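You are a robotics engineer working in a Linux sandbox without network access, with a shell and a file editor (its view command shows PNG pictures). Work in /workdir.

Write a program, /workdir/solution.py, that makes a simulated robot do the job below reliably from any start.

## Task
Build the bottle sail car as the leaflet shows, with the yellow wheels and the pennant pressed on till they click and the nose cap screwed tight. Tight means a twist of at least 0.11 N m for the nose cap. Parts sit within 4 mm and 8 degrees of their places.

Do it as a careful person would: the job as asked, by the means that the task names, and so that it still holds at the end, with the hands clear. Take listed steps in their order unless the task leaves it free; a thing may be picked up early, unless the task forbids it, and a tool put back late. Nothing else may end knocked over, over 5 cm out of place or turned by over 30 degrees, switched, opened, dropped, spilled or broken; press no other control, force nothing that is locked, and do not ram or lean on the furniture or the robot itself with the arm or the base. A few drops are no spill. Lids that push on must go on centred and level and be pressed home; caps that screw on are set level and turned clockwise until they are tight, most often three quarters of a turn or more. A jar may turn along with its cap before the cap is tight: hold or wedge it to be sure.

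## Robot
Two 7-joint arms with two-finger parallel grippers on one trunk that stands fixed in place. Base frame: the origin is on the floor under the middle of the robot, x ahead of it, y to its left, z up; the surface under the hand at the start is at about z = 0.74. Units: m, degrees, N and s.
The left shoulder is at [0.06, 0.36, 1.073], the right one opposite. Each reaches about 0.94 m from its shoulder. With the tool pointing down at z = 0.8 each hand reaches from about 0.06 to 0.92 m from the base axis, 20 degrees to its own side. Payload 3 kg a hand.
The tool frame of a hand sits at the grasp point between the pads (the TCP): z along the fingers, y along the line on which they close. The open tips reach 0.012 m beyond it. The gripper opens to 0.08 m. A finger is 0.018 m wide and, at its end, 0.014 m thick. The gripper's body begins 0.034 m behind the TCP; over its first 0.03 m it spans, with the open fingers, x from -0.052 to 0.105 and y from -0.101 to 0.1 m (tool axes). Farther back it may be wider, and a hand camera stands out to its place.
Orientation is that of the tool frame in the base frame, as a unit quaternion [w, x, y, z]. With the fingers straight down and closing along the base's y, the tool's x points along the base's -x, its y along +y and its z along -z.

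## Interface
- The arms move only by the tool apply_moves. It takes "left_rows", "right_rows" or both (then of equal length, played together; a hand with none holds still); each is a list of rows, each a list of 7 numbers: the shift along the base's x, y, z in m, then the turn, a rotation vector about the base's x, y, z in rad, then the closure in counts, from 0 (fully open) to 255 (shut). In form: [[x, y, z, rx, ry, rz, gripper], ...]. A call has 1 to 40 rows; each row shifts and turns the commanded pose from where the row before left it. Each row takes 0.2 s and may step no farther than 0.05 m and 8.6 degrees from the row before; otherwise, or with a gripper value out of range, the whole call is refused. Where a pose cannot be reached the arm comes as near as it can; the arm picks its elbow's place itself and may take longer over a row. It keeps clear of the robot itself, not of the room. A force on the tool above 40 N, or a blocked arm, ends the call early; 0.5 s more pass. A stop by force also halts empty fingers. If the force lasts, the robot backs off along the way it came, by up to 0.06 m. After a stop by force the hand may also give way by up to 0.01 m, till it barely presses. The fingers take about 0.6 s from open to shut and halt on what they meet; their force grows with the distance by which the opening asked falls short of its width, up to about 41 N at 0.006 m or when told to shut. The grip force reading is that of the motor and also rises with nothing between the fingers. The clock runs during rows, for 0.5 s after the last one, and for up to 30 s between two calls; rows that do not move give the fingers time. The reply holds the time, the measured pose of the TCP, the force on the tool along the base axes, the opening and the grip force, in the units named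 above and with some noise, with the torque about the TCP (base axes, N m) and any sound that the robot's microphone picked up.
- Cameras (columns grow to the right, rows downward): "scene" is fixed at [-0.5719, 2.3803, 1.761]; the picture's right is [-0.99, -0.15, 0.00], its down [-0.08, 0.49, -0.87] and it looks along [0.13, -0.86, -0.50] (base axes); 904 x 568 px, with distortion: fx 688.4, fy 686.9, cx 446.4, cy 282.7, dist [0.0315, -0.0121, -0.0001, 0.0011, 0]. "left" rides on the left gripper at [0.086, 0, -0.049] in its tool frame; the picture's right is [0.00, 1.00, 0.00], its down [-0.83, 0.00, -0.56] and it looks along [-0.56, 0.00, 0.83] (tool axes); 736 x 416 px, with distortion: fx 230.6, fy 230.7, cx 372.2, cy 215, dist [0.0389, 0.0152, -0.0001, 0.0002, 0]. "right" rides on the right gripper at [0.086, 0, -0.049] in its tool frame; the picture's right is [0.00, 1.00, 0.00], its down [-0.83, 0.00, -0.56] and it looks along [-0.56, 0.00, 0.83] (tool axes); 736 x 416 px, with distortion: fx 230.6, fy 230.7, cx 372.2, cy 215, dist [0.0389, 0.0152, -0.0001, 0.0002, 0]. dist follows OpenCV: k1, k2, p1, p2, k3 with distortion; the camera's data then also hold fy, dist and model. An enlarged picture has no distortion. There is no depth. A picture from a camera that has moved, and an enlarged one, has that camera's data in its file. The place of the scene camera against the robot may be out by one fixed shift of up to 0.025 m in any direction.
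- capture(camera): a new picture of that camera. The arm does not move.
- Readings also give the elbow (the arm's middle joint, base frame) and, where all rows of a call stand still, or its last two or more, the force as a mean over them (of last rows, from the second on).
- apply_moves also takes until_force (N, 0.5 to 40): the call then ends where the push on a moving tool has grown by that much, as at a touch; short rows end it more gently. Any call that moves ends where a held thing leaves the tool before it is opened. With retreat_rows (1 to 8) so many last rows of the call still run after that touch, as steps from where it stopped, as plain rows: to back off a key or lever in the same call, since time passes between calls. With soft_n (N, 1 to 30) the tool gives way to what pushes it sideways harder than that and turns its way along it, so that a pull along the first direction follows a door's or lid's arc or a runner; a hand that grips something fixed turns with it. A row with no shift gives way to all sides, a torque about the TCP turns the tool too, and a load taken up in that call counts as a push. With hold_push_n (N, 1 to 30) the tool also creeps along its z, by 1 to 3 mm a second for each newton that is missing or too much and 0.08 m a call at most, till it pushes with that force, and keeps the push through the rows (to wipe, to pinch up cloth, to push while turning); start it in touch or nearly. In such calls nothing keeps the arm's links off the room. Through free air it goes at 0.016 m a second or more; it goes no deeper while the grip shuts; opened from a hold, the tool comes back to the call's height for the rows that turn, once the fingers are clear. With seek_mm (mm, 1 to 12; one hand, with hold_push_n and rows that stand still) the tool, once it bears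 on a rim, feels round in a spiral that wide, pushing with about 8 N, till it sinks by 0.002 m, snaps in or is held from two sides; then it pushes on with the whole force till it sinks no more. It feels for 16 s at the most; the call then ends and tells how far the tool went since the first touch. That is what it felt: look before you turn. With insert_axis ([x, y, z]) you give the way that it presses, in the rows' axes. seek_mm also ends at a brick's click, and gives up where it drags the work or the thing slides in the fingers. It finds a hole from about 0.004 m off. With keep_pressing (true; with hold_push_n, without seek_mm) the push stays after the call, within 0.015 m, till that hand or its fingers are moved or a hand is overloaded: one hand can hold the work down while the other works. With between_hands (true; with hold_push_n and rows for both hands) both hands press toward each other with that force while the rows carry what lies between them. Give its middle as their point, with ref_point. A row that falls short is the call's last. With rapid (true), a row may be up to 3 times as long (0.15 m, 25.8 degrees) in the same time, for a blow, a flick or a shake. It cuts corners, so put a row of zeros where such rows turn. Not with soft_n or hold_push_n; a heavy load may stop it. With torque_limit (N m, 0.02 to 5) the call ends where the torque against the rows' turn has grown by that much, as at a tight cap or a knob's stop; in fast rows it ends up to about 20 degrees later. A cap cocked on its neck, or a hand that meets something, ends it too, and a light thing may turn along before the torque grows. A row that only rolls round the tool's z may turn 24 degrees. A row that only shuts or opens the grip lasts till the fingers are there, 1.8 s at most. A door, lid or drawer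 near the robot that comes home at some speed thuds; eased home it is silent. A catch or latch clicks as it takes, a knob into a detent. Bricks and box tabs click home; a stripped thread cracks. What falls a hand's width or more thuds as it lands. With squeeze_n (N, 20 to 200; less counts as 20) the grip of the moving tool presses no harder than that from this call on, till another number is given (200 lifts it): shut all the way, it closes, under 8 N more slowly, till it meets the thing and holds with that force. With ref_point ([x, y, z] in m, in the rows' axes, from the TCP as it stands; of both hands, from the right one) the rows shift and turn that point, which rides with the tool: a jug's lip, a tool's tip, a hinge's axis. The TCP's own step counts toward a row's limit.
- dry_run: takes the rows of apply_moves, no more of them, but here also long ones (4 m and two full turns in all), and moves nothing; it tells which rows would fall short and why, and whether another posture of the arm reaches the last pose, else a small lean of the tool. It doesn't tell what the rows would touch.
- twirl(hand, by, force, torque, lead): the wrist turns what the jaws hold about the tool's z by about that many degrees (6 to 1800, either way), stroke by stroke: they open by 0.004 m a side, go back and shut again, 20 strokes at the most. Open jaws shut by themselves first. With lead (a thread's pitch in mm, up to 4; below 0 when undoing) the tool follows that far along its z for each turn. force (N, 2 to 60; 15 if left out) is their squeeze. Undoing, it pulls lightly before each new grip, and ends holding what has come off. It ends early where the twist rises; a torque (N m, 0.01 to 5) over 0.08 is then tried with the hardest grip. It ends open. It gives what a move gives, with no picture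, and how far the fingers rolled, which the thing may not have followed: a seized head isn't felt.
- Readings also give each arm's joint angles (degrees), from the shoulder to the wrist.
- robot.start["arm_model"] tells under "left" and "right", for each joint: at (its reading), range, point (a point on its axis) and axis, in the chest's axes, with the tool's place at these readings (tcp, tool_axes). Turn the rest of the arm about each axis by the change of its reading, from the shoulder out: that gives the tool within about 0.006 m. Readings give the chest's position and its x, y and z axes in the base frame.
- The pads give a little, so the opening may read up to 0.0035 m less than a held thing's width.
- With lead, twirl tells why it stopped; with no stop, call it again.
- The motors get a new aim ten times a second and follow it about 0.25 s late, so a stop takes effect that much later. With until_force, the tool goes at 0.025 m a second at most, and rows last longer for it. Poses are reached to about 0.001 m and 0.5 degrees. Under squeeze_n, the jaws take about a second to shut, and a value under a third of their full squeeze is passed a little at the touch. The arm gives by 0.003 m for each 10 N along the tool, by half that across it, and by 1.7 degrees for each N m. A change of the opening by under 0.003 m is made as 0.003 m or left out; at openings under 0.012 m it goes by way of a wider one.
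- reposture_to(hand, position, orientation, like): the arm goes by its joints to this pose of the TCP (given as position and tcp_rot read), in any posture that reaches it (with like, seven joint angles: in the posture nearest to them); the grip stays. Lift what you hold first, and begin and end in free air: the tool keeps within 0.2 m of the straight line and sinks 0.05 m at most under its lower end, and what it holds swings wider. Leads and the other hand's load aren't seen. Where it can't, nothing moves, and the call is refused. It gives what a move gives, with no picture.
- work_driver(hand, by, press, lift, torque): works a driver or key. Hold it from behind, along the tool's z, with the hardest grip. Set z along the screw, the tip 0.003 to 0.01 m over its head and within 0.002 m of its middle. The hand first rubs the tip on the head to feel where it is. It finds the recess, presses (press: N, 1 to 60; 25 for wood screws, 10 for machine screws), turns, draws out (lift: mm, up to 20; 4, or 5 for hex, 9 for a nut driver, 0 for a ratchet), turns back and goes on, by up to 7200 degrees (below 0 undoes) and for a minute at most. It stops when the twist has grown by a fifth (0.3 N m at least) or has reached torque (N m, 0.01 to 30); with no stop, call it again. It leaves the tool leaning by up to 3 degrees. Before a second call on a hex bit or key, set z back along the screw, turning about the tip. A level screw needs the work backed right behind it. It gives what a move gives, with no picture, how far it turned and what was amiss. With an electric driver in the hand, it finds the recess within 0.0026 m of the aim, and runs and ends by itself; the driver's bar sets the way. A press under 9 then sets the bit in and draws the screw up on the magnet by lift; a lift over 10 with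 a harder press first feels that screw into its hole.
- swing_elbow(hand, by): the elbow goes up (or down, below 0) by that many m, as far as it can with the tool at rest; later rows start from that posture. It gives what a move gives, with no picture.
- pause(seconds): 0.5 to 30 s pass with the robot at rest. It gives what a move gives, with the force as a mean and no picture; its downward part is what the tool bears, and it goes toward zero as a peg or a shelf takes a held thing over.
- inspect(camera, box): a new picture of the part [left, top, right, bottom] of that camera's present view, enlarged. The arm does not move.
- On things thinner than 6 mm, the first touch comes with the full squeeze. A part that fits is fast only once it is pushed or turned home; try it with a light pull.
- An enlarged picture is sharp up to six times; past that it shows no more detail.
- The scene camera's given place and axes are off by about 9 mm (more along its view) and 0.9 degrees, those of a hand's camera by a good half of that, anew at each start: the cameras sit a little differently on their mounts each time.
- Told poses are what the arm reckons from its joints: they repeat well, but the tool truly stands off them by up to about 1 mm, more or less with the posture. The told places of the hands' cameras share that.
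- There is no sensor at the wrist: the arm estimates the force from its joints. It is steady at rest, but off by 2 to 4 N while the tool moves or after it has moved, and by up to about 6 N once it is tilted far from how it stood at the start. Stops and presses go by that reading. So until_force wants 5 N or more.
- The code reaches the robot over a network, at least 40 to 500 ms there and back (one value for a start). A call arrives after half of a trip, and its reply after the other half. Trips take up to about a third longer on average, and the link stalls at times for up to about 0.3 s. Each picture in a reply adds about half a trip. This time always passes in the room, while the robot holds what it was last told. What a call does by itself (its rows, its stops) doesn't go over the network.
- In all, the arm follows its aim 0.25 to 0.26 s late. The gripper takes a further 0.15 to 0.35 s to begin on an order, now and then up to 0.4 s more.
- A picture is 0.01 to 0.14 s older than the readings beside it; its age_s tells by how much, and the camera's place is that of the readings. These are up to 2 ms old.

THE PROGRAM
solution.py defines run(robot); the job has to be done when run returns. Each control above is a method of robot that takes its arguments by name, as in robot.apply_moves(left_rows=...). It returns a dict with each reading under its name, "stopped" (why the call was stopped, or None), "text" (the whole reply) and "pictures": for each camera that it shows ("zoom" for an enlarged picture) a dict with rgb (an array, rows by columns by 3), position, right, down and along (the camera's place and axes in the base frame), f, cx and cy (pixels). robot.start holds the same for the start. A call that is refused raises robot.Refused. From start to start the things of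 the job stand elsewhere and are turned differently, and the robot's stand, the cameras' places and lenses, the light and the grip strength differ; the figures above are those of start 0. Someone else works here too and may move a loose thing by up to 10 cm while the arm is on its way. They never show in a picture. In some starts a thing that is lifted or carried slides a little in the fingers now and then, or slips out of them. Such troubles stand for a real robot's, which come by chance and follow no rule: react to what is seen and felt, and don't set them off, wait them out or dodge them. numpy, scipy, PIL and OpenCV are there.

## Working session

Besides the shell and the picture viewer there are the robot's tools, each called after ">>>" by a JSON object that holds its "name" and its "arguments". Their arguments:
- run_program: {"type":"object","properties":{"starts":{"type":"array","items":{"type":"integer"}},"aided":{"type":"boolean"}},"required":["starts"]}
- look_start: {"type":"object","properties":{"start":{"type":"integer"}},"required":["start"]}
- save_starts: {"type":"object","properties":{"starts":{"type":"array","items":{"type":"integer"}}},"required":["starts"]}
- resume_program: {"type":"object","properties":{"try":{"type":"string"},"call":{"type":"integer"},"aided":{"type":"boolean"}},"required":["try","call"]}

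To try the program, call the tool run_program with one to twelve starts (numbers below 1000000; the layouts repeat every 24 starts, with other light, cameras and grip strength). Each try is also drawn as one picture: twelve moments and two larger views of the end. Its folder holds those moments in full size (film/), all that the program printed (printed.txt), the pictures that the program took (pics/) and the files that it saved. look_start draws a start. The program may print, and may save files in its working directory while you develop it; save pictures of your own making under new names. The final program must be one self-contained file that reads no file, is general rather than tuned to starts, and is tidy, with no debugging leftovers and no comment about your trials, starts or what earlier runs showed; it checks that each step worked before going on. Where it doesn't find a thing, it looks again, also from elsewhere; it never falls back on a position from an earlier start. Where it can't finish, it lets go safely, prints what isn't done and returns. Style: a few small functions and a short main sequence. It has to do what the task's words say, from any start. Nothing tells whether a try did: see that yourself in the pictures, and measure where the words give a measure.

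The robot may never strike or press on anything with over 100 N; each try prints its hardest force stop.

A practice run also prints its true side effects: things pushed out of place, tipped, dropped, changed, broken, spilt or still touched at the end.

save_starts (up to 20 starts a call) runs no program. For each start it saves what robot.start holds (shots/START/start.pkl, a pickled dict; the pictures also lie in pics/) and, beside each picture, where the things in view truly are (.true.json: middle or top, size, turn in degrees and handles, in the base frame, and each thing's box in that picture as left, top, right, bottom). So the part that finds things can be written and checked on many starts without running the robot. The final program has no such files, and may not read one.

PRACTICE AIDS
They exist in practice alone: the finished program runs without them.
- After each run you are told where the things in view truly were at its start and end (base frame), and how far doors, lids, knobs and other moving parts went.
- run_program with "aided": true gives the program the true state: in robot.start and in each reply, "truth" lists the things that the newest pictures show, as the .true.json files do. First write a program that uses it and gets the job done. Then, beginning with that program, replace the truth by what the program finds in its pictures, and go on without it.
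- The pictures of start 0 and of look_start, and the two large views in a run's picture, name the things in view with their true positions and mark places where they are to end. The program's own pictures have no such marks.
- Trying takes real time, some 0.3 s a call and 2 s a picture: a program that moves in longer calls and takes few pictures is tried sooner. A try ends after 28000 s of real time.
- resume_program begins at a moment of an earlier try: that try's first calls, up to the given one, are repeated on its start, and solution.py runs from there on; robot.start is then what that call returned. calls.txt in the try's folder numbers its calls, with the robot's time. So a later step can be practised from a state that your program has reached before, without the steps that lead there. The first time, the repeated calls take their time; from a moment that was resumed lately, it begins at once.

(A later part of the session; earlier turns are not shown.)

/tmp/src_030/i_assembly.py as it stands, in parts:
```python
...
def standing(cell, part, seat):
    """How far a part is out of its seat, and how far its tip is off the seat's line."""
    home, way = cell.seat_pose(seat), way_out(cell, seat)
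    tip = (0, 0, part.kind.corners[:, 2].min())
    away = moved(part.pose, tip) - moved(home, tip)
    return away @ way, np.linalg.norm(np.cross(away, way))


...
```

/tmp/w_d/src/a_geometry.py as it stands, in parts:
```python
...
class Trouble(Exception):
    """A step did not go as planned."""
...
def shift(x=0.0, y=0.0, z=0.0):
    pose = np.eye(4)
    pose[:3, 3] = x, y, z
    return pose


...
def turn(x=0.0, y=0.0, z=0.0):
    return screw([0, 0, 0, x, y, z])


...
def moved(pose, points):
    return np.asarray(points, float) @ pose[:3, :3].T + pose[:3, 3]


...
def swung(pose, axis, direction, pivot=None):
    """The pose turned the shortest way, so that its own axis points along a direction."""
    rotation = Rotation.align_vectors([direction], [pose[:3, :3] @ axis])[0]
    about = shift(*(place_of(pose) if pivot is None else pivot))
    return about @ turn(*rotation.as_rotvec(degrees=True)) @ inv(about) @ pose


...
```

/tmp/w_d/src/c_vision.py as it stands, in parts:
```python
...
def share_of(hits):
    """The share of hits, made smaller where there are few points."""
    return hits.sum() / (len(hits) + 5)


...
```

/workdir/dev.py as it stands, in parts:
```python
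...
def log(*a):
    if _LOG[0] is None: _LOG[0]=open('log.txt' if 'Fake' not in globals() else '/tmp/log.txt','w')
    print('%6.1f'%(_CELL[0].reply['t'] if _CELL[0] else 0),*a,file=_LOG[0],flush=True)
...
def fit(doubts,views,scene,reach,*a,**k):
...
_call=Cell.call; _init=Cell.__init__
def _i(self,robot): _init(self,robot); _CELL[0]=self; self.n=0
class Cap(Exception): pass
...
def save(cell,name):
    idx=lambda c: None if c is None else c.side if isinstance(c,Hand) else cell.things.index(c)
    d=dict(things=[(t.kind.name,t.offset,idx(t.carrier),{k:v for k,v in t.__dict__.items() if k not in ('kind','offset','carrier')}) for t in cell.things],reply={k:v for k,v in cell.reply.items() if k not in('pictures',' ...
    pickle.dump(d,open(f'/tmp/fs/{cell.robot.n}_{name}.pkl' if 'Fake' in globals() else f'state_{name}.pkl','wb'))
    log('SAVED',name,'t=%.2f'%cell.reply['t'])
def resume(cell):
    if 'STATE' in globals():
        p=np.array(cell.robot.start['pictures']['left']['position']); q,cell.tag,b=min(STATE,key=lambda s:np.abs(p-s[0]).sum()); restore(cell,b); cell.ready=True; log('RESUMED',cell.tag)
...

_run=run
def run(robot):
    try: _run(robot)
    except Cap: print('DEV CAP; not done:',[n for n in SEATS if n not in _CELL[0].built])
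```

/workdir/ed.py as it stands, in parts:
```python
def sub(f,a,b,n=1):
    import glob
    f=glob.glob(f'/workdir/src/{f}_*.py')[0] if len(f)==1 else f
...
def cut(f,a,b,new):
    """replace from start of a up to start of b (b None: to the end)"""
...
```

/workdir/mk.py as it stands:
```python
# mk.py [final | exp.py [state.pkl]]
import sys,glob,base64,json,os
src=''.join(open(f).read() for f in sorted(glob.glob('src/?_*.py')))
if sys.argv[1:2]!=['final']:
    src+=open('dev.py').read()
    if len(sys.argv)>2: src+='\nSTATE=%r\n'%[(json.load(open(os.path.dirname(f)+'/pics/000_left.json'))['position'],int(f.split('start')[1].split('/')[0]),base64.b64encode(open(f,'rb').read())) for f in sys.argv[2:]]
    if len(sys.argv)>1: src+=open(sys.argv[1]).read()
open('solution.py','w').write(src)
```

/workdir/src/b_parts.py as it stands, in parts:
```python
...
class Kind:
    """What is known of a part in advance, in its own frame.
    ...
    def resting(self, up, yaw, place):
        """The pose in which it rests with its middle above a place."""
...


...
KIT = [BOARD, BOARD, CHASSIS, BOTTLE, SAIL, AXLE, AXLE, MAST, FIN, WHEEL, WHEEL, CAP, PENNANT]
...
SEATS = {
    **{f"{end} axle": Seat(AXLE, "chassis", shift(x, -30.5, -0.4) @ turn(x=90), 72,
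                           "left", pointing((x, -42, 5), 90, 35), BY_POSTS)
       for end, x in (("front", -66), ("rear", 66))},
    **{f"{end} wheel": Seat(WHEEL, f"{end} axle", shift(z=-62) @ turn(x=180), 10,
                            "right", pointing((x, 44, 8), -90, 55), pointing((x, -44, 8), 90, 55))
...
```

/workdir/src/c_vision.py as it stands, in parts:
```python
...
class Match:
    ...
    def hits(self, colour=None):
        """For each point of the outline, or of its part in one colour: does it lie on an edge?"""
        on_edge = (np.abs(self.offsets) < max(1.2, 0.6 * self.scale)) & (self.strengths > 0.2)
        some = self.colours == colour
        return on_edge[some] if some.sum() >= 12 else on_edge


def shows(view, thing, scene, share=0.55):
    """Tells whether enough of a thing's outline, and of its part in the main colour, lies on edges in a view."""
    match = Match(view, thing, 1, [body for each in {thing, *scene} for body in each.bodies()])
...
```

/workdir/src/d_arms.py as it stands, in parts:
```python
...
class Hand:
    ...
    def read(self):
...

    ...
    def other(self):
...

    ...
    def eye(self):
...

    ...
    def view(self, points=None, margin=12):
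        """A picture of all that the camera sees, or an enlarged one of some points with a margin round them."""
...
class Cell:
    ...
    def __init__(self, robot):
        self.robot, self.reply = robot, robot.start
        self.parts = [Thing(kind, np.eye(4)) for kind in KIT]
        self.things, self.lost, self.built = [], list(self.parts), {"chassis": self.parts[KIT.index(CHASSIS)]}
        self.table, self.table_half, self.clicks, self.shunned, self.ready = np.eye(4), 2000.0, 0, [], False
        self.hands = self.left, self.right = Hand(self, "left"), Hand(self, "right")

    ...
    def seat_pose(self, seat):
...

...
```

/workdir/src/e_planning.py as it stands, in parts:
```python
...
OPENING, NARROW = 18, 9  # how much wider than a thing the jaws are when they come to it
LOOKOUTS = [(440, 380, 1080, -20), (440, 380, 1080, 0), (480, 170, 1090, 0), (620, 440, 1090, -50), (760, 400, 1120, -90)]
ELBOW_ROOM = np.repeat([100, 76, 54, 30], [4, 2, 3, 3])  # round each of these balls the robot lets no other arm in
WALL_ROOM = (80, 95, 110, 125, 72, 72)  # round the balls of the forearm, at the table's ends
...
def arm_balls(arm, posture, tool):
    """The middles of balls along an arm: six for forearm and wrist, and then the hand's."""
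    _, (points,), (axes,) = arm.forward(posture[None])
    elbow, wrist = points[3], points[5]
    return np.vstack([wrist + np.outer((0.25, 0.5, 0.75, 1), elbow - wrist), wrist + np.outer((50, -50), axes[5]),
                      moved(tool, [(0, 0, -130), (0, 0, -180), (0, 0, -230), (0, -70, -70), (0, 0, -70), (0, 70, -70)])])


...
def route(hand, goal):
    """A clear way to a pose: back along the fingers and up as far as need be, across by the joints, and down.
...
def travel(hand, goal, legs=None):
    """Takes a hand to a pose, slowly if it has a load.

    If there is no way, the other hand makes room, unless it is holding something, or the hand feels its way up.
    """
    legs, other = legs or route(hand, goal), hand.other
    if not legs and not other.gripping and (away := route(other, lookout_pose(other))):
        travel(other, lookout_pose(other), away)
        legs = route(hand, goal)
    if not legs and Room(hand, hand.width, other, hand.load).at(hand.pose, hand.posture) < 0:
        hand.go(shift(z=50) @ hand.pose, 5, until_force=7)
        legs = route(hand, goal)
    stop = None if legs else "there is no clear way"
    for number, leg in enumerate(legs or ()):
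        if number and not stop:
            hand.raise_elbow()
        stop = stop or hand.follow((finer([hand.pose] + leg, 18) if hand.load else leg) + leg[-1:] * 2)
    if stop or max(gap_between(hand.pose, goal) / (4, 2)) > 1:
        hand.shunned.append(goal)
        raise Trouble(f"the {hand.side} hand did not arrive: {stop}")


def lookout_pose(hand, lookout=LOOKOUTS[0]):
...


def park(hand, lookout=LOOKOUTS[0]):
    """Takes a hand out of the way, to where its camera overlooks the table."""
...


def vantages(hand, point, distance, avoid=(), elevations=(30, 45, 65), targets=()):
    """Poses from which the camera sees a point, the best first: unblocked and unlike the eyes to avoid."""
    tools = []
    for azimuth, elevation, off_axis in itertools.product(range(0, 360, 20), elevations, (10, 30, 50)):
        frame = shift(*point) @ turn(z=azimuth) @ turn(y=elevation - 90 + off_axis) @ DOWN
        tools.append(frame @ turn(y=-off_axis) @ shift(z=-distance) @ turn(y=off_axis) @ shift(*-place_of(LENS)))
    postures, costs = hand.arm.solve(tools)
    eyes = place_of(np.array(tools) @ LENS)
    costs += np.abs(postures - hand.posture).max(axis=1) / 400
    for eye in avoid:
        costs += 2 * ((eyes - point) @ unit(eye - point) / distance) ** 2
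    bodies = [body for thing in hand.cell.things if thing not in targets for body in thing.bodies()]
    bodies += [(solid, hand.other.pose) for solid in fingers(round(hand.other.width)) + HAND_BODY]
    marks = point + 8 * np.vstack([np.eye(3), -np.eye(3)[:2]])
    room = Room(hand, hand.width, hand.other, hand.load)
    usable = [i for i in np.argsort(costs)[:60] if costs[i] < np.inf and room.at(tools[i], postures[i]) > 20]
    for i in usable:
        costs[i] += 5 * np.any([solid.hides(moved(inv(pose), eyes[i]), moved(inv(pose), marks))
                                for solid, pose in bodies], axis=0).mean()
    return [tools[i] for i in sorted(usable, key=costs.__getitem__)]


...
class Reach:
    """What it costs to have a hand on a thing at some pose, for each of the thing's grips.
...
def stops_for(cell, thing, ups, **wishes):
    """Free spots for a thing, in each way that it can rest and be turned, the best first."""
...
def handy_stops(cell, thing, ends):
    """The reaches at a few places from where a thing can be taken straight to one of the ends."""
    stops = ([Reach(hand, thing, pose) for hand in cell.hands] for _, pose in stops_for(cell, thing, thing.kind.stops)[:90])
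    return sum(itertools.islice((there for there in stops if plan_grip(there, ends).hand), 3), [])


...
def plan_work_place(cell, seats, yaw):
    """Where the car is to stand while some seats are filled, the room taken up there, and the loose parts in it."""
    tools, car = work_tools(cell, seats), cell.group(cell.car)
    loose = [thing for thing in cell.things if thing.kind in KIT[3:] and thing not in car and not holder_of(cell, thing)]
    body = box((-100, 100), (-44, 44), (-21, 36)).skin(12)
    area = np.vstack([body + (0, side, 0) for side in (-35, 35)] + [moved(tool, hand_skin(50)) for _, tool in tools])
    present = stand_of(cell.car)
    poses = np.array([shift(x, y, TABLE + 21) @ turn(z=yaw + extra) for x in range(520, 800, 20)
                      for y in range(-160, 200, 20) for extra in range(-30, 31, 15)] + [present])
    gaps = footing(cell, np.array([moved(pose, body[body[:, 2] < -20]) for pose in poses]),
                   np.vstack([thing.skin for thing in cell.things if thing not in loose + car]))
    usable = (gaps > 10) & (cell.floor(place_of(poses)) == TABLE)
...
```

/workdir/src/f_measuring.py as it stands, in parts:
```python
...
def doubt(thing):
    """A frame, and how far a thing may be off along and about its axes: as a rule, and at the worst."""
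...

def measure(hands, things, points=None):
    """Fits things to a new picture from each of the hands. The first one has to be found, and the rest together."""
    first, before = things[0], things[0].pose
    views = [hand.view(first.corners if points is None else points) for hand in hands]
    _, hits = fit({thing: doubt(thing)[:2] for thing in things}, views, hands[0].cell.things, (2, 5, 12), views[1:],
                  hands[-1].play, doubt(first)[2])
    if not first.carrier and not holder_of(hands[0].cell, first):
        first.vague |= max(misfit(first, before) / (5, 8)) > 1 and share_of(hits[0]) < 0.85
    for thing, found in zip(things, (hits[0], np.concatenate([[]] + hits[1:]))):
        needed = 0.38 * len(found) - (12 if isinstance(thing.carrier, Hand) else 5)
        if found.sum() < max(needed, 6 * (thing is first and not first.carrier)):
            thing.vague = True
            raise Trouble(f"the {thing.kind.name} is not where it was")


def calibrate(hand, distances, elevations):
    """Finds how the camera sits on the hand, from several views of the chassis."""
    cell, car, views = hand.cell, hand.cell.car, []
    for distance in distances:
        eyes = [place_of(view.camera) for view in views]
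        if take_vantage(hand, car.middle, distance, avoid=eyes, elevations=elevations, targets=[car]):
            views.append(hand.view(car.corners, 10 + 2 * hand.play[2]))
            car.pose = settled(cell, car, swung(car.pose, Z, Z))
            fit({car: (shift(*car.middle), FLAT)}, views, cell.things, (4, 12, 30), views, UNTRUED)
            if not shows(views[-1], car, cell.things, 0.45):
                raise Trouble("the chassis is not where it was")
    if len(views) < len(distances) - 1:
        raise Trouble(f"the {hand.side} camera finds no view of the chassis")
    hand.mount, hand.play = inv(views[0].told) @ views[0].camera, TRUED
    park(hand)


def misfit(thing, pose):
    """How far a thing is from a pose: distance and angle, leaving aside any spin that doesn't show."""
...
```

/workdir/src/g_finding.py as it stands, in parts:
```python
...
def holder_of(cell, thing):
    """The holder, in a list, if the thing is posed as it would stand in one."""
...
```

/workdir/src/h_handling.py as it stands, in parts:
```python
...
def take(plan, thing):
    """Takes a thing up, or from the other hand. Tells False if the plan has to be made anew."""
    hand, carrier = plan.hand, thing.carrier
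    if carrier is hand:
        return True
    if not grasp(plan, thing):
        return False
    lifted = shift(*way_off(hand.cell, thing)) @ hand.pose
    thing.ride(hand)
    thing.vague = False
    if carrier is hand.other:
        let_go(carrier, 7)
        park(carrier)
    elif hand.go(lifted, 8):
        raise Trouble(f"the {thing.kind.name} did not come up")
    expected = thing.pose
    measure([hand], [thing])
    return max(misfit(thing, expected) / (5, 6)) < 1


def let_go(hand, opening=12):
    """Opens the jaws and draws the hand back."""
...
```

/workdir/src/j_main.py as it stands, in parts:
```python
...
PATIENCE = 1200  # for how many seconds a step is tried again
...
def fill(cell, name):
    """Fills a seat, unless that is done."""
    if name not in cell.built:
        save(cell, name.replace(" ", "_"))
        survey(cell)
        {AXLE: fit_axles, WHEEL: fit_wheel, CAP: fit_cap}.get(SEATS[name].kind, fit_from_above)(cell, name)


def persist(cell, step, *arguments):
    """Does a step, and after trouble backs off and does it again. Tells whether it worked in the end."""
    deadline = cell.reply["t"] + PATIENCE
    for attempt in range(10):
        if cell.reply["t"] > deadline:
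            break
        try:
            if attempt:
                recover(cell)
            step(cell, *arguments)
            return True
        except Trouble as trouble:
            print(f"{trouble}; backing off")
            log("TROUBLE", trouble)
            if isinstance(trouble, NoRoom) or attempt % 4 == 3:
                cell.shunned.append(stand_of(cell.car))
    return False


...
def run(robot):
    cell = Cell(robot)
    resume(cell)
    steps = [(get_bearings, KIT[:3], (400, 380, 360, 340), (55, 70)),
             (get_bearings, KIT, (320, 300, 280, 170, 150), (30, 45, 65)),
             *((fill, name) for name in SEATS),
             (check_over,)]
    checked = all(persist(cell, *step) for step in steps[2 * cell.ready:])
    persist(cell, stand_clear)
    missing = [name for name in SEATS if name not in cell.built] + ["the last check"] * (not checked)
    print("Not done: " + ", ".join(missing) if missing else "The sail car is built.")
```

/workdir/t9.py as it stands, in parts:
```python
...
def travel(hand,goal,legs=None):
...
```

```bash
cd /workdir && cp -r src /tmp/src_033 && cat > /tmp/p.py <<'EOF'
from ed import *
sub('c','''        """For each point of the outline, or of its part in one colour: does it lie on an edge?"""
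        on_edge = (np.abs(self.offsets) < max(1.2, 0.6 * self.scale)) & (self.strengths > 0.2)
        some = self.colours == colour
        return on_edge[some] if some.sum() >= 12 else on_edge
''','''        """For each point of the outline, or of its part in one colour: does it lie on an edge?

        White may not stand out from the table, so white points are left out unless they do.
        """
        on_edge = (np.abs(self.offsets) < max(1.2, 0.6 * self.scale)) & (self.strengths > 0.2)
        some = self.colours == colour
        return on_edge[some if some.sum() >= 12 else on_edge | (self.colours != "white")]
''')
cut('f','def measure(','def calibrate(','''def measure(hands, things, points=None):
    """Fits things to a new picture from each of the hands.

    The first one has to be found, and the rest together or one of them well; less will do after repeated alarms.
    """
    cell, first, before = hands[0].cell, things[0], things[0].pose
    views = [hand.view(first.corners if points is None else points) for hand in hands]
    _, hits = fit({thing: doubt(thing)[:2] for thing in things}, views, cell.things, (2, 5, 12), views[1:],
                  hands[-1].play, doubt(first)[2])
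    if not first.carrier and not holder_of(cell, first):
        first.vague |= max(misfit(first, before) / (5, 8)) > 1 and share_of(hits[0]) < 0.85
    rest = next((each for each in hits[1:] if share_of(each) > 0.75), np.concatenate([[]] + hits[1:]))
    for thing, found in zip(things, (hits[0], rest)):
        needed = 0.38 / max(1, cell.alarms) * len(found) - (12 if isinstance(thing.carrier, Hand) else 5)
        if found.sum() < max(needed, 6 * (thing is first and not first.carrier)):
            thing.vague, cell.alarms = True, cell.alarms + 1
            raise Trouble(f"the {thing.kind.name} is not where it was")


''')
sub('d','''        self.table, self.table_half, self.clicks, self.shunned, self.ready = np.eye(4), 2000.0, 0, [], False
''','''        self.table, self.table_half = np.eye(4), 2000.0
        self.clicks, self.alarms, self.shunned = 0, 0, []
''')
sub('j','''    deadline = cell.reply["t"] + PATIENCE
''','''    deadline, cell.alarms = cell.reply["t"] + PATIENCE, 0
''')
sub('j','''        save(cell, name.replace(" ", "_"))
''','')
sub('j','''            log("TROUBLE", trouble)
''','')
sub('j','''    resume(cell)
''','')
sub('j','steps[2 * cell.ready:]','steps')
sub('h','''        let_go(carrier, 7)
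        park(carrier)
''','''        let_go(carrier, 7)
        make_way(carrier)
''')
sub('e','''    if not legs and not other.gripping and (away := route(other, lookout_pose(other))):
        travel(other, lookout_pose(other), away)
        legs = route(hand, goal)
''','''    if not legs and not other.gripping and make_way(other):
        legs = route(hand, goal)
''')
sub('e','''def vantages(''','''def make_way(hand):
    """Parks a hand if there is a clear way for that. Tells whether there was."""
    if legs := route(hand, lookout_pose(hand)):
        travel(hand, lookout_pose(hand), legs)
    return bool(legs)


def vantages(''')
sub('e','''LOOKOUTS = [(440, 380, 1080, -20), (440, 380, 1080, 0), (480, 170, 1090, 0), (620, 440, 1090, -50), (760, 400, 1120, -90)]''',
'''LOOKOUTS = [(440, 380, 1080, -20), (440, 380, 1080, 0), (480, 170, 1090, 0), (620, 440, 1090, -50),
            (760, 400, 1120, -90)]  # places and headings from which the left hand overlooks the table''')
sub('e','''    return np.vstack([wrist + np.outer((0.25, 0.5, 0.75, 1), elbow - wrist), wrist + np.outer((50, -50), axes[5]),
                      moved(tool, [(0, 0, -130), (0, 0, -180), (0, 0, -230), (0, -70, -70), (0, 0, -70), (0, 70, -70)])])''',
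'''    hand = moved(tool, [(0, 0, -130), (0, 0, -180), (0, 0, -230), (0, -70, -70), (0, 0, -70), (0, 70, -70)])
    return np.vstack([wrist + np.outer((0.25, 0.5, 0.75, 1), elbow - wrist), wrist + np.outer((50, -50), axes[5]), hand])'''.replace('''wrist + np.outer((50, -50), axes[5]), hand])''','''wrist + np.outer((50, -50), axes[5]),
                      hand])'''))
sub('e','''    stops = ([Reach(hand, thing, pose) for hand in cell.hands] for _, pose in stops_for(cell, thing, thing.kind.stops)[:90])''',
'''    stops = ([Reach(hand, thing, pose) for hand in cell.hands]
             for _, pose in stops_for(cell, thing, thing.kind.stops)[:90])''')
sub('e','''    loose = [thing for thing in cell.things if thing.kind in KIT[3:] and thing not in car and not holder_of(cell, thing)]''',
'''    loose = [thing for thing in cell.things if thing.kind in KIT[3:] and not (thing in car or holder_of(cell, thing))]''')
import re
s=open('src/i_assembly.py').read()
s=re.sub(r'\n *(log|state)\(.*','',s)
s=re.sub(r'\n *for name in cell.built: name in SEATS and log.*','',s)
open('src/i_assembly.py','w').write(s)
s=open('dev.py').read()
s=s.replace("def _i(self,robot): _init(self,robot); _CELL[0]=self; self.n=0","def _i(self,robot): _init(self,robot); _CELL[0]=self; self.n=0; self.ready=False; resume(self)")
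s=s.replace("\n_run=run\n",'''
import builtins
def print(*a,**k):
    builtins.print(*a,**k)
    if 'file' not in k and a and str(a[0]).endswith('backing off'): log('TROUBLE',str(a[0])[:-13])
_gb=get_bearings
def get_bearings(cell,*a):
    if not cell.ready: _gb(cell,*a)
_fill=fill
def fill(cell,name):
    if name not in cell.built: save(cell,name.replace(' ','_'))
    _fill(cell,name)
_sight=sight
def sight(hand,part,seat): _sight(hand,part,seat); log('stands',*standing(hand.cell,part,seat))
_push=push
def push(plan,part,seat,limit):
    idle=plan.hand.force; r=_push(plan,part,seat,limit); log('pushed: give',r,'F',plan.hand.force-idle,plan.hand.other.force,standing(plan.hand.cell,part,seat)); return r
_st=screw_tight
def screw_tight(*a):
    r=_st(*a); log('screw_tight ->',r); return r
_co=check_over
def check_over(cell):
    _co(cell)
    for name in cell.built: name in SEATS and log('FINAL',name,misfit(cell.built[name],cell.seat_pose(SEATS[name])))

_run=run
''')
open('dev.py','w').write(s)
EOF
PYTHONPATH=. python /tmp/p.py && diff -r /tmp/src_033/i_assembly.py src/i_assembly.py | grep -c '^<'; cat src/a_geometry.py src/b_parts.py; grep -n "resume\|log" t9.py
```

```text
7
"""Builds the bottle sail car of the leaflet with two arms.

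Lengths are in mm and angles in degrees; a pose is a 4 x 4 matrix. Every part has a
model made of convex solids. The models are fitted to the hand cameras' pictures to
find the parts, and they are what the arms keep clear of.
"""
import collections
import functools
import itertools

import cv2
import numpy as np
from scipy.spatial import ConvexHull, cKDTree
from scipy.spatial.transform import Rotation


class Trouble(Exception):
    """A step did not go as planned."""


class NoRoom(Trouble):
    """A step can't be done with the car where it is."""


# ---------------------------------------------------------------- poses

def shift(x=0.0, y=0.0, z=0.0):
    pose = np.eye(4)
    pose[:3, 3] = x, y, z
    return pose


def screw(motion):
    """The pose made of a shift (first three numbers) and a rotation vector (last three)."""
    pose = shift(*motion[:3])
    pose[:3, :3] = cv2.Rodrigues(np.radians(np.array(motion[3:], float)))[0]
    return pose


def turn(x=0.0, y=0.0, z=0.0):
    return screw([0, 0, 0, x, y, z])


def inv(pose):
    return np.linalg.inv(pose)


def place_of(pose):
    return pose[..., :3, 3]


def moved(pose, points):
    return np.asarray(points, float) @ pose[:3, :3].T + pose[:3, 3]


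def unit(vector):
    return np.asarray(vector, float) / np.linalg.norm(vector)


def step_between(start, end):
    """The shift and the rotation vector, in base axes, that lead from one pose to another."""
    rotation = Rotation.from_matrix(end[:3, :3] @ start[:3, :3].T).as_rotvec(degrees=True)
    return np.r_[place_of(end) - place_of(start), rotation]


def gap_between(start, end):
    """How far apart two poses are: distance and angle."""
    return np.linalg.norm(step_between(start, end).reshape(2, 3), axis=1)


def stepped(pose, step):
    return shift(*place_of(pose)) @ screw(step) @ shift(*-place_of(pose)) @ pose


def line(start, end, length=45.0, angle=8.0):
    """Evenly spaced poses after start, up to end."""
    count = max(1, int(np.ceil(max(gap_between(start, end) / (length, angle)))))
    return [stepped(start, step_between(start, end) * (i + 1) / count) for i in range(count)]


def swung(pose, axis, direction, pivot=None):
    """The pose turned the shortest way, so that its own axis points along a direction."""
    rotation = Rotation.align_vectors([direction], [pose[:3, :3] @ axis])[0]
    about = shift(*(place_of(pose) if pivot is None else pivot))
    return about @ turn(*rotation.as_rotvec(degrees=True)) @ inv(about) @ pose


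def heading(vector):
    return np.degrees(np.arctan2(vector[1], vector[0]))


def angle_between(a, b):
    return np.degrees(np.arccos(np.clip(unit(a) @ unit(b), -1, 1)))


X, Y, Z = np.eye(3)
DOWN = turn(y=180)


# ---------------------------------------------------------------- shapes

class Solid:
    """A convex body of one colour."""

    def __init__(self, corners, colour=None, pose=np.eye(4)):
        self.corners, self.colour = moved(pose, corners), colour
        self.hull = ConvexHull(self.corners)
        self.planes = np.unique(self.hull.equations.round(5), axis=0)

    def skin(self, spacing):
        """Points spread over the surface."""
        points = []
        for a, b, c in self.corners[self.hull.simplices]:
            n = int(max(np.linalg.norm([b - a, c - a, c - b], axis=1)) / spacing) + 1
            i, j = np.triu_indices(n + 1)
            points.append(a + np.outer(i / n, b - a) + np.outer((j - i) / n, c - a))
        points = np.vstack(points)
        return points[np.unique((points / spacing).round(), axis=0, return_index=True)[1]]

    def distance(self, points):
        """How far the points lie outside (never more than they truly do)."""
        heights = self.planes[:, :3] @ np.reshape(points, (-1, 3)).T + self.planes[:, 3:]
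        return heights.max(axis=0).reshape(np.shape(points)[:-1])

    def hides(self, eye, points):
        """Which of the points lie behind this solid, seen from the eye."""
        at_eye = self.planes[:, :3] @ eye + self.planes[:, 3] + 0.2
        slope = (points - eye) @ self.planes[:, :3].T + 1e-9
        crossing = -at_eye / slope
        enters = np.where(slope < 0, crossing, 0).max(axis=1)
        return enters < np.where(slope > 0, crossing, 1).min(axis=1).clip(max=1)


def box(xs, ys, zs, colour=None, pose=np.eye(4)):
    return Solid(list(itertools.product(xs, ys, zs)), colour, pose)


def slab(outline, zs, colour=None, pose=np.eye(4)):
    return Solid([(x, y, z) for x, y in outline for z in zs], colour, pose)


def lathe(profile, colour=None, pose=np.eye(4), sides=32):
    """A body turned about z from a profile of (radius, z) pairs."""
    angles = np.linspace(0, 2 * np.pi, sides, endpoint=False)
    return Solid([(r * np.cos(a), r * np.sin(a), z) for r, z in profile for a in angles], colour, pose)


def rod(radius, z0, z1, colour=None, pose=np.eye(4), sides=32):
    return lathe([(radius, z0), (radius, z1)], colour, pose, sides)


# ---------------------------------------------------------------- parts

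TABLE = 740.0
UPRIGHT = turn(x=90)


class Kind:
    """What is known of a part in advance, in its own frame.

    shape    its solids; colour is the one it is looked for by
    stops    the directions that may point up when it is set down
    falls    those that may point up besides when it has fallen
    pinches  where it can be gripped: middle, direction of closing, width, cost
    stand    the direction that points up in its holder on a parts board
    holder   the solids of that holder
    spins    whether it is round about its z
    """

    def __init__(self, name, colour, shape, stops, falls=(), pinches=(), stand=None, holder=None, spins=False):
        self.name, self.colour, self.shape = name, colour, shape
        self.stops, self.falls = stops, list(falls)
        self.pinches, self.stand, self.spins = pinches, stand, spins
        self.holder = holder and Kind(name + " holder", None, holder, [])
        self.corners = np.vstack([solid.corners for solid in shape])
        self.spot = np.vstack([solid.corners for solid in shape if solid.colour == colour]).mean(axis=0)
        self.middle = (self.corners.min(axis=0) + self.corners.max(axis=0)) / 2
        self.radius = np.linalg.norm(self.corners - self.middle, axis=1).max()
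        self.skin = np.vstack([solid.skin(max(2.5, self.radius / 22)) for solid in shape])
        spans = np.c_[self.corners.min(axis=0), self.corners.max(axis=0)]
        self.envelope = rod(1.08 * spans[0, 1], *spans[2], sides=8) if spins else box(*spans)

    def resting(self, up, yaw, place):
        """The pose in which it rests with its middle above a place."""
        pose = turn(z=yaw) @ swung(np.eye(4), up, Z)
        return shift(*(place - np.r_[moved(pose, self.middle)[:2], moved(pose, self.corners)[:, 2].min()])) @ pose


def chassis_shape():
    deck = [(x, side * y) for x, y in ((-100, 15.8), (-84, 27.8), (99.8, 27.8)) for side in (-1, 1)]
    shape = [slab(deck, (5.2, 10), "teal"),
             box((38, 60), (-11, 11), (10, 36.1), "wood"), rod(4, 36.1, 36.2, "dark", shift(49)),
             box((68, 99), (-8, 8), (10, 22.1), "wood"), box((73.3, 93.7), (-2.2, 2.2), (22.1, 22.2), "dark")]
    for x, side in itertools.product((-34, 14), (-1, 1)):
        shape.append(box((x - 7.8, x + 7.8), (22.7 * side, 27.7 * side), (10, 35.8), "wood"))
    return shape + [rod(6.2, -30, 30, "bright", shift(x) @ UPRIGHT, 16) for x in (-66, 66)]


def sail_shape():
    stripes = [slab([(6.4, z), (69 - 0.72 * z, z), (55.3 - 0.72 * z, z + 19), (6.4, z + 19)], (-1, 1), colour, UPRIGHT)
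               for z, colour in ((4, "pink"), (23, "white"), (42, "pink"), (61, "white"))]
    return stripes + [rod(6.6, 0, 92, "white"), rod(4.3, 92, 92.1, "dark")]


def lid(radius, height, colour, filling="wood", wall=1.5):
    """A bottle cap, with the edge of its top, and its underside."""
    return [lathe([(radius, 0), (radius, height - 1), (radius - 1, height)], colour),
            rod(radius - 1, height, height + 0.1, "crease"), rod(radius - wall, -0.1, 0, filling)]


POCKET = [box((15, 21), (-19, 19), (-6, 18))]
CHASSIS = Kind("chassis", "teal", chassis_shape(), [Z], [Y, -Y, -Z],
               [((49, 0, 27), X, 22, 0), ((49, 0, 27), Y, 22, 0.1), ((-34, 0, 27), Y, 56, 0.2), ((14, 0, 27), Y, 56, 0.2),
                ((-10, 25, 28), X, 64, 0.4), ((-10, -25, 28), X, 64, 0.4), ((-10, 0, 7), Y, 56, 1)])
AXLE = Kind("axle", "red", lid(21, 12, "red") + [lathe([(3, 0), (3, -71), (1.8, -72)], "wood", sides=16)],
            [(-1, 0, 0.26), -Z], [], [((0, 0, 6), Y, 42, 0), ((0, 0, -25), Y, 6, 1), ((0, 0, -55), Y, 6, 1.5)],
            stand=-X, holder=POCKET + [box((-2, 21), (-13, 13), (-59, -51))], spins=True)
WHEEL = Kind("yellow wheel", "yellow", lid(21, 12, "yellow") + [rod(3.6, -0.2, 0, "dark")],
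             [Z, -Z, -X], [], [((0, 0, 6), Y, 42, 0)], stand=-X, holder=POCKET, spins=True)
BOTTLE = Kind("bottle", "orange",
              [rod(21.6, 8, 87.5, "orange"), lathe([(18, 0), (21.3, 4), (21.7, 8)], "white"),
               lathe([(22, 87.5), (20.8, 93), (12.5, 106)], "white"),
               rod(16.5, 106, 108, "bright"), rod(12.7, 108, 125, "bright")],
              [Z, -X], [], [((0, 0, 120), Y, 26, 0), ((0, 0, 47), Y, 44, 0.1), ((0, 0, 20), Y, 44, 1), ((0, 0, 75), Y, 44, 1)], spins=True)
CAP = Kind("cap", "blue", lid(16.2, 13, "blue", "dark", 3),
           [Z, -X], [-Z], [((0, 0, 7), Y, 32, 0), ((0, 0, 11), Y, 32, 0.1)], spins=True)
FIN = Kind("fin", "yellow",
           [slab([(-13.3, 0), (16, 0), (30.3, 38), (14.7, 38)], (-1.5, 1.5), "yellow", UPRIGHT),
            box((-9.8, 9.8), (-1.5, 1.5), (-12, 0), "yellow")],
           [Y, -Y], [], [((17, 0, 26), Y, 3, 0), ((0, 0, -11), X, 20, 0.5), ((11, 0, 19), (0.88, 0, -0.47), 25, 1)],
           stand=Z, holder=[box((-17.5, 17.5), (-9, 9), (-12, 0)), box((-126, -112), (-10, 6), (-12, -3))])
MAST = Kind("mast", "red", [rod(3.8, 0, 60, "wood", sides=16), rod(7.3, 59, 66.5, "red"),
                            lathe([(3.8, 65.5), (3.8, 174), (3, 175)], "wood", sides=16)],
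            [(-1, 0, 0.03)], [(-1, 0, -0.06)],
            [((0, 0, 160), Y, 7.6, 0), ((0, 0, 90), Y, 7.6, 0.1), ((0, 0, 125), Y, 7.6, 0.3), ((0, 0, 35), Y, 7.6, 1)],
            stand=Z, holder=[rod(17, 0, 26, sides=8)], spins=True)
SAIL = Kind("sail", "pink", sail_shape(), [(-0.09, 1, 0), (-0.09, -1, 0)], [],
            [((0, 0, 80), Y, 13, 0), ((0, 0, 90.6), X, 13, 0.1), ((0, 0, 45), Y, 13, 1)],
            stand=Z, holder=[rod(4, 0, 26, sides=8)])
PENNANT = Kind("pennant", "purple",
               [lathe([(8, 0), (8, 15), (5, 18)], "purple"), rod(2, 18, 40, "wood", sides=16),
                slab([(2.3, 23.2), (34, 31.3), (2.3, 39.2)], (-1, 1), "purple", UPRIGHT)],
               [(-0.2, 1, 0), (-0.2, -1, 0), Z], [X],
               [((0, 0, 8), turn(z=angle)[:3, 0], 16, 0) for angle in (-70, -40, -12, 12, 40, 70, 90)]
               + [((0, 0, 20), Z, 40, 2)])
BOARD = Kind("parts board", "wood", [box((-125, 125), (-120, 120), (0, 9), "wood")], [Z])
BOARD.skin = BOARD.skin[(np.abs(BOARD.skin[:, :2]) > (124, 119)).any(axis=1)]  # its top counts as floor
LEAFLET = Kind("leaflet", "paper",
               [slab([(-10, 0), (10, 0), (146, 272), (126, 272)], (-222, 222), "paper", UPRIGHT)], [Z])
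KIT = [BOARD, BOARD, CHASSIS, BOTTLE, SAIL, AXLE, AXLE, MAST, FIN, WHEEL, WHEEL, CAP, PENNANT]


def pointing(place, towards, tilt, camera_over=True):
    """A tool pose that leans out of the vertical towards a heading."""
    return shift(*place) @ turn(z=towards) @ turn(y=-tilt) @ DOWN @ turn(z=180 * camera_over)


# A seat is where a part belongs: its pose on a base part, and how far it slides to get there. The tool that
# brings it and the one that holds the base are given in the chassis' frame: x aft, y to the yellow side, z up.
Seat = collections.namedtuple("Seat", "kind base pose stroke side tool hold", defaults=(None, None, None))
BY_POSTS = pointing((-10, 30, 33), -90, 48)
TIPPED = shift(0, -30.5, -21) @ turn(x=-14) @ shift(0, 30.5, 21)  # how the car rests on its red wheels alone
SEATS = {
    **{f"{end} axle": Seat(AXLE, "chassis", shift(x, -30.5, -0.4) @ turn(x=90), 72,
                           "left", pointing((x, -42, 5), 90, 35), BY_POSTS)
       for end, x in (("front", -66), ("rear", 66))},
    **{f"{end} wheel": Seat(WHEEL, f"{end} axle", shift(z=-62) @ turn(x=180), 10,
                            "right", pointing((x, 44, 8), -90, 55), pointing((x, -44, 8), 90, 55))
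       for end, x in (("rear", 66), ("front", -66))},
    "bottle": Seat(BOTTLE, "chassis", shift(37, 0, 32) @ turn(y=-90), 26),
    "cap": Seat(CAP, "bottle", shift(z=115.3), 10,
                "left", pointing((-94, 0, 35), 0, 70), pointing((-9, 0, 35), 180, 25, False)),
    "fin": Seat(FIN, "chassis", shift(83.5, 0, 22), 12),
    "mast": Seat(MAST, "chassis", shift(49, 0, 10), 26),
    "sail": Seat(SAIL, "mast", shift(z=66.5), 108.5),
    "pennant": Seat(PENNANT, "mast", shift(z=162), 13)}
AXLES, WHEELS = list(SEATS)[:2], list(SEATS)[2:4]


class Thing:
    """A part in the room. It may ride on a carrier: a hand or another part."""

    def __init__(self, kind, pose):
        self.kind, self.carrier, self.offset = kind, None, pose
        self.vague, self.shunned = False, []

    @property
    def pose(self):
        return self.offset if self.carrier is None else self.carrier.pose @ self.offset

    @pose.setter
    def pose(self, pose):
        self.offset = pose if self.carrier is None else inv(self.carrier.pose) @ pose

    @property
    def middle(self):
        return moved(self.pose, self.kind.middle)

    @property
    def corners(self):
        return moved(self.pose, self.kind.corners)

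    def ride(self, carrier):
        pose = self.pose
        self.carrier = carrier
        self.pose = pose

    def rides(self, carrier):
        return self.carrier is carrier or isinstance(self.carrier, Thing) and self.carrier.rides(carrier)

    @property
    def skin(self):
        return moved(self.pose, self.kind.skin)

    def bodies(self):
        return [(solid, self.pose) for solid in self.kind.shape]
5:def log(*a):
14:def resume(cell):
48:        log('DROP',thing.kind.name,(thing.middle.round().tolist(),thing.pose[2,:3].round(1).tolist())); plan.hand.expect=0
```

```bash
cd /workdir && cat > /tmp/p.py <<'EOF'
from ed import *
sub('b','''               [((49, 0, 27), X, 22, 0), ((49, 0, 27), Y, 22, 0.1), ((-34, 0, 27), Y, 56, 0.2), ((14, 0, 27), Y, 56, 0.2),
                ((-10, 25, 28), X, 64, 0.4), ((-10, -25, 28), X, 64, 0.4), ((-10, 0, 7), Y, 56, 1)])''',
'''               [((49, 0, 27), X, 22, 0), ((49, 0, 27), Y, 22, 0.1), ((-34, 0, 27), Y, 56, 0.2),
                ((14, 0, 27), Y, 56, 0.2), ((-10, 25, 28), X, 64, 0.4), ((-10, -25, 28), X, 64, 0.4),
                ((-10, 0, 7), Y, 56, 1)])''')
sub('b','''              [Z, -X], [], [((0, 0, 120), Y, 26, 0), ((0, 0, 47), Y, 44, 0.1), ((0, 0, 20), Y, 44, 1), ((0, 0, 75), Y, 44, 1)], spins=True)''',
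'''              [Z, -X], [],
              [((0, 0, 120), Y, 26, 0), ((0, 0, 47), Y, 44, 0.1), ((0, 0, 20), Y, 44, 1), ((0, 0, 75), Y, 44, 1)],
              spins=True)''')
EOF
PYTHONPATH=. python /tmp/p.py; python mk.py final; awk 'length>120{print FILENAME": "FNR}' solution.py; python - <<'EOF'
import re,ast
s=open('/workdir/solution.py').read()
t=ast.parse(s)
names=set()
for n in ast.walk(t):
    if isinstance(n,(ast.FunctionDef,ast.ClassDef)): names.add(n.name)
    if isinstance(n,ast.Name) and isinstance(n.ctx,ast.Store): names.add(n.id)
    if isinstance(n,ast.Attribute) and isinstance(n.ctx,ast.Store): names.add(n.attr)
print([n for n in names if len(re.findall(r'\b%s\b'%n,s))<2])
EOF
grep -n "resting" src/*.py *.py | grep -v solution | cut -c1-120; sed -n 1,20p t9.py; python -m pyflakes solution.py 2>&1 | head
```

```text
[]
src/b_parts.py:34:    def resting(self, up, yaw, place):
src/g_finding.py:72:    """The two likeliest poses in which a thing, resting so, would account for the colour seen round
t8.py:6:car.pose=CHASSIS.resting(Z,heading(car.pose[:3,0]),np.r_[car.middle[:2],740])
tw.py:8:            th=Thing(k,k.resting(up,yaw,np.r_[c[:2],z])); out.append(th)
# [DROP=p] [SEED=k] [FROM=name] t9.py N... : whole job on the kinematic fake, with collision check and mock drops
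import sys,time,traceback
exec(open('fake.py').read()); exec(open('tw.py').read())
VERB=os.environ.get('V'); DROP=float(os.environ.get('DROP',0)); FROM=os.environ.get('FROM')
def log(*a):
    if VERB and not str(a[0]).startswith(('push','screw','    ','stroke')): print('%6.1f'%(_CELL[0].reply['t'] if _CELL[0] else 0),*a,flush=True)
    elif a[0] in('nudge','plan_meeting','plan_rest','DROP','lower'): print('    -',*a[:3],flush=True)
_c0=Cell.__init__
def ci(s,robot): _c0(s,robot); robot.cell=s
Cell.__init__=ci
Hand.view=lambda s,*a,**k: None
fit=lambda d,*a,**k:(1,[np.ones(20)]*len(d))
os.makedirs('/tmp/fs',exist_ok=True)
def resume(cell):
    if FROM:
        b=open(FROM if '/' in FROM else f'/tmp/fs/{cell.robot.n}_{FROM}.pkl','rb').read(); restore(cell,base64.b64encode(b)); cell.ready=True
        cell.robot.r=cell.reply=pickle.loads(b)['reply']
        for h in cell.hands: h.read()
def get_bearings(cell,*a):
    truth_world(cell,truths.load(cell.robot.n)); cell.lost=[]; cell.parts=[t for t in cell.things if t.kind in KIT]; cell.built={'chassis':cell.all(CHASSIS)[0]}
python3.13: No module named pyflakes
```

```bash
cd /workdir && cat > /tmp/p.py <<'EOF'
from ed import *
cut('b','    def resting(','def chassis_shape','\n')
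s=open('dev.py').read()
s=s.replace("\n_run=run\n",'''
def _resting(self, up, yaw, place):
    pose = turn(z=yaw) @ swung(np.eye(4), up, Z)
    return shift(*(place - np.r_[moved(pose, self.middle)[:2], moved(pose, self.corners)[:, 2].min()])) @ pose
Kind.resting=_resting

_run=run
''')
open('dev.py','w').write(s)
s=open('t9.py').read()
s=s.replace("def get_bearings(cell,*a):\n","def get_bearings(cell,*a):\n    if cell.ready: return\n")
open('t9.py','w').write(s)
EOF
PYTHONPATH=. python /tmp/p.py; sed -n 28,38p src/b_parts.py; python mk.py; (timeout 280 python t9.py 20 > /tmp/f20.txt 2>&1 & timeout 280 python t9.py 22 > /tmp/f22.txt 2>&1; wait); tail -n 6 /tmp/f20.txt /tmp/f22.txt | cut -c1-200
```

```text
        self.middle = (self.corners.min(axis=0) + self.corners.max(axis=0)) / 2
        self.radius = np.linalg.norm(self.corners - self.middle, axis=1).max()
        self.skin = np.vstack([solid.skin(max(2.5, self.radius / 22)) for solid in shape])
        spans = np.c_[self.corners.min(axis=0), self.corners.max(axis=0)]
        self.envelope = rod(1.08 * spans[0, 1], *spans[2], sides=8) if spins else box(*spans)


def chassis_shape():
    deck = [(x, side * y) for x, y in ((-100, 15.8), (-84, 27.8), (99.8, 27.8)) for side in (-1, 1)]
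    shape = [slab(deck, (5.2, 10), "teal"),
             box((38, 60), (-11, 11), (10, 36.1), "wood"), rod(4, 36.1, 36.2, "dark", shift(49)),
==> /tmp/f20.txt <==
== layout 20
The sail car is built.
   built 10 sim 790 s, calls 304, cpu 109 s swings 3

==> /tmp/f22.txt <==
== layout 22
The sail car is built.
   built 10 sim 833 s, calls 315, cpu 145 s swings 3
```

>>> {"name": "run_program", "arguments": {"starts": [188,189,190,191]}}

```text
start 188: the program ran to its end; ended at 2252 s after 1075 calls; force stops 0; side effects: none; picture: runs/034_start188/film.png
truly, at the start (base frame, m): car chassis middle [0.682, 0.087, 0.762], turned -64.0 degrees; wheel axle middle [0.644, 0.442, 0.77], turned -85.0 degrees; wheel axle middle [0.651, 0.367, 0.77], turned -85.0 degrees; body bottle middle [0.542, 0.165, 0.802], turned 60.0 degrees; sail mast middle [0.73, -0.343, 0.836], turned -94.0 degrees; striped sail middle [0.723, -0.223, 0.794], turned -94.0 degrees; tail fin middle [0.602, -0.312, 0.774], turned -94.0 degrees; cap wheel middle [0.766, 0.454, 0.77], turned -85.0 degrees; cap wheel middle [0.773, 0.38, 0.77], turned -85.0 degrees; nose cap middle [0.532, 0.237, 0.746], turned 33.0 degrees; mast pennant middle [0.694, -0.379, 0.75], turned 104.0 degrees; sail car second parts board middle [0.66, -0.258, 0.757], turned -94.0 degrees; sail car first parts board middle [0.703, 0.372, 0.756], turned -85.0 degrees
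truly, at the end (base frame, m): car chassis middle [0.653, 0.129, 0.776], turned -95.0 degrees; wheel axle middle [0.646, 0.064, 0.761], turned 85.0 degrees; wheel axle middle [0.659, 0.195, 0.761], turned -95.0 degrees; body bottle middle [0.656, 0.154, 0.793], turned -6.0 degrees; sail mast middle [0.65, 0.078, 0.859], turned 164.0 degrees; striped sail middle [0.648, 0.048, 0.884], turned -95.0 degrees; tail fin middle [0.645, 0.038, 0.796], turned -95.0 degrees; cap wheel middle [0.697, 0.192, 0.761], turned -95.0 degrees; cap wheel middle [0.683, 0.06, 0.761], turned 85.0 degrees; nose cap middle [0.662, 0.212, 0.793], turned -6.0 degrees; mast pennant middle [0.65, 0.063, 0.954], turned -95.0 degrees; sail car first parts board middle [0.703, 0.372, 0.756], turned -85.0 degrees
the fin does not go in; backing off
the pennant is not where it was; backing off
The sail car is built.

start 189: the program ran to its end; ended at 1814 s after 863 calls; force stops 0; side effects: none; picture: runs/034_start189/film.png
truly, at the start (base frame, m): car chassis middle [0.791, 0.091, 0.762], turned -89.0 degrees; wheel axle middle [0.78, 0.446, 0.77], turned -97.0 degrees; wheel axle middle [0.77, 0.372, 0.77], turned -97.0 degrees; body bottle middle [0.628, 0.204, 0.802], turned 144.0 degrees; sail mast middle [0.821, -0.315, 0.837], turned -92.0 degrees; striped sail middle [0.811, -0.197, 0.794], turned -92.0 degrees; tail fin middle [0.693, -0.29, 0.774], turned -92.0 degrees; cap wheel middle [0.902, 0.433, 0.77], turned -97.0 degrees; cap wheel middle [0.893, 0.359, 0.77], turned -97.0 degrees; nose cap middle [0.801, -0.066, 0.746], turned 55.0 degrees; mast pennant middle [0.7, 0.054, 0.745], turned -59.0 degrees; sail car second parts board middle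 [0.75, -0.234, 0.757], turned -92.0 degrees; sail car first parts board middle [0.823, 0.366, 0.756], turned -97.0 degrees
truly, at the end (base frame, m): car chassis middle [0.678, 0.081, 0.776], turned -108.0 degrees; wheel axle middle [0.658, 0.018, 0.761], turned -107.0 degrees; wheel axle middle [0.696, 0.144, 0.761], turned -108.0 degrees; body bottle middle [0.685, 0.105, 0.792], turned 169.0 degrees; sail mast middle [0.665, 0.032, 0.859], turned -119.0 degrees; striped sail middle [0.657, 0.003, 0.885], turned -106.0 degrees; tail fin middle [0.651, -0.006, 0.796], turned -107.0 degrees; cap wheel middle [0.733, 0.133, 0.761], turned -108.0 degrees; cap wheel middle [0.694, 0.007, 0.761], turned -107.0 degrees; nose cap middle [0.702, 0.161, 0.791], turned -14.0 degrees; mast pennant middle [0.662, 0.017, 0.954], turned -109.0 degrees
something slipped out of the right hand; backing off
The sail car is built.

start 190: the program ran to its end; ended at 1829 s after 936 calls; force stops 0; side effects: none; picture: runs/034_start190/film.png
truly, at the start (base frame, m): car chassis middle [0.717, -0.02, 0.762], turned -93.0 degrees; wheel axle middle [0.636, 0.354, 0.77], turned -86.0 degrees; wheel axle middle [0.642, 0.279, 0.77], turned -86.0 degrees; body bottle middle [0.571, -0.062, 0.802], turned 21.0 degrees; sail mast middle [0.709, -0.418, 0.837], turned -110.0 degrees; striped sail middle [0.737, -0.302, 0.794], turned -110.0 degrees; tail fin middle [0.596, -0.354, 0.774], turned -110.0 degrees; cap wheel middle [0.758, 0.365, 0.77], turned -86.0 degrees; cap wheel middle [0.764, 0.29, 0.77], turned -86.0 degrees; nose cap middle [0.796, 0.073, 0.746], turned -110.0 degrees; mast pennant middle [0.814, -0.223, 0.746], turned 30.0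 degrees; sail car second parts board middle [0.668, -0.318, 0.757], turned -110.0 degrees; sail car first parts board middle [0.695, 0.283, 0.756], turned -86.0 degrees; leaflet middle [0.985, -0.002, 0.873], turned -98.0 degrees
truly, at the end (base frame, m): car chassis middle [0.64, -0.023, 0.767], turned 165.0 degrees; wheel axle middle [0.592, 0.166, 0.758], turned 128.0 degrees; wheel axle middle [0.706, -0.032, 0.754], turned 159.0 degrees; body bottle middle [0.603, -0.554, 0.802], turned -160.0 degrees; sail mast middle [0.711, -0.419, 0.836], turned -110.0 degrees; striped sail middle [0.737, -0.302, 0.794], turned -110.0 degrees; tail fin middle [0.596, -0.354, 0.774], turned -110.0 degrees; cap wheel middle [0.577, -0.105, 0.761], turned 164.0 degrees; cap wheel middle [0.727, -0.57, 0.746], turned 141.0 degrees; nose cap middle [0.796, 0.073, 0.746], turned -110.0 degrees; mast pennant middle [0.814, -0.223, 0.746], turned 30.0 degrees; sail car second parts board middle [0.668, -0.318, 0.757], turned -110.0 degrees; sail car first parts board middle [0.695, 0.286, 0.756], turned -85.0 degrees
the chassis is not where it was; backing off
something slipped out of the left hand; backing off
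the axle is not where it was; backing off
the axle is not where it was; backing off
the axle is not where it was; backing off
the axle is not where it was; backing off
the axle is not where it was; backing off
something slipped out of the right hand; backing off
the axle is not where it was; backing off
the axle is not where it was; backing off
Not done: rear wheel, front wheel, bottle, cap, fin, mast, sail, pennant, the last check

start 191: the program ran to its end; ended at 1800 s after 970 calls; force stops 0; side effects: none; picture: runs/034_start191/film.png
truly, at the start (base frame, m): car chassis middle [0.686, -0.016, 0.762], turned -98.0 degrees; wheel axle middle [0.618, 0.415, 0.77], turned -92.0 degrees; wheel axle middle [0.616, 0.34, 0.77], turned -92.0 degrees; body bottle middle [0.553, 0.159, 0.802], turned 160.0 degrees; sail mast middle [0.725, -0.374, 0.837], turned -89.0 degrees; striped sail middle [0.71, -0.255, 0.794], turned -89.0 degrees; tail fin middle [0.596, -0.354, 0.774], turned -89.0 degrees; cap wheel middle [0.741, 0.413, 0.77], turned -92.0 degrees; cap wheel middle [0.739, 0.338, 0.77], turned -92.0 degrees; nose cap middle [0.782, -0.086, 0.746], turned 102.0 degrees; mast pennant middle [0.569, 0.035, 0.745], turned 141.0 degrees; sail car second parts board middle [0.65, -0.295, 0.757], turned -89.0 degrees; sail car first parts board middle [0.669, 0.339, 0.756], turned -92.0 degrees
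truly, at the end (base frame, m): car chassis middle [0.684, 0.06, 0.776], turned -106.0 degrees; wheel axle middle [0.7, 0.124, 0.761], turned -106.0 degrees; wheel axle middle [0.664, -0.003, 0.761], turned -106.0 degrees; body bottle middle [0.69, 0.085, 0.792], turned 164.0 degrees; sail mast middle [0.669, 0.012, 0.859], turned 167.0 degrees; striped sail middle [0.66, -0.017, 0.885], turned -107.0 degrees; tail fin middle [0.658, -0.028, 0.796], turned -106.0 degrees; cap wheel middle [0.737, 0.113, 0.761], turned -106.0 degrees; cap wheel middle [0.701, -0.014, 0.761], turned -106.0 degrees; nose cap middle [0.705, 0.141, 0.792], turned -14.0 degrees; mast pennant middle [0.664, -0.002, 0.954], turned -105.0 degrees; sail car second parts board middle [0.65, -0.295, 0.757], turned -89.0 degrees; sail car first parts board middle [0.669, 0.339, 0.756], turned -92.0 degrees
no grip on the pennant serves; backing off
something slipped out of the left hand; backing off
the axle is not where it was; backing off
The sail car is built.
```

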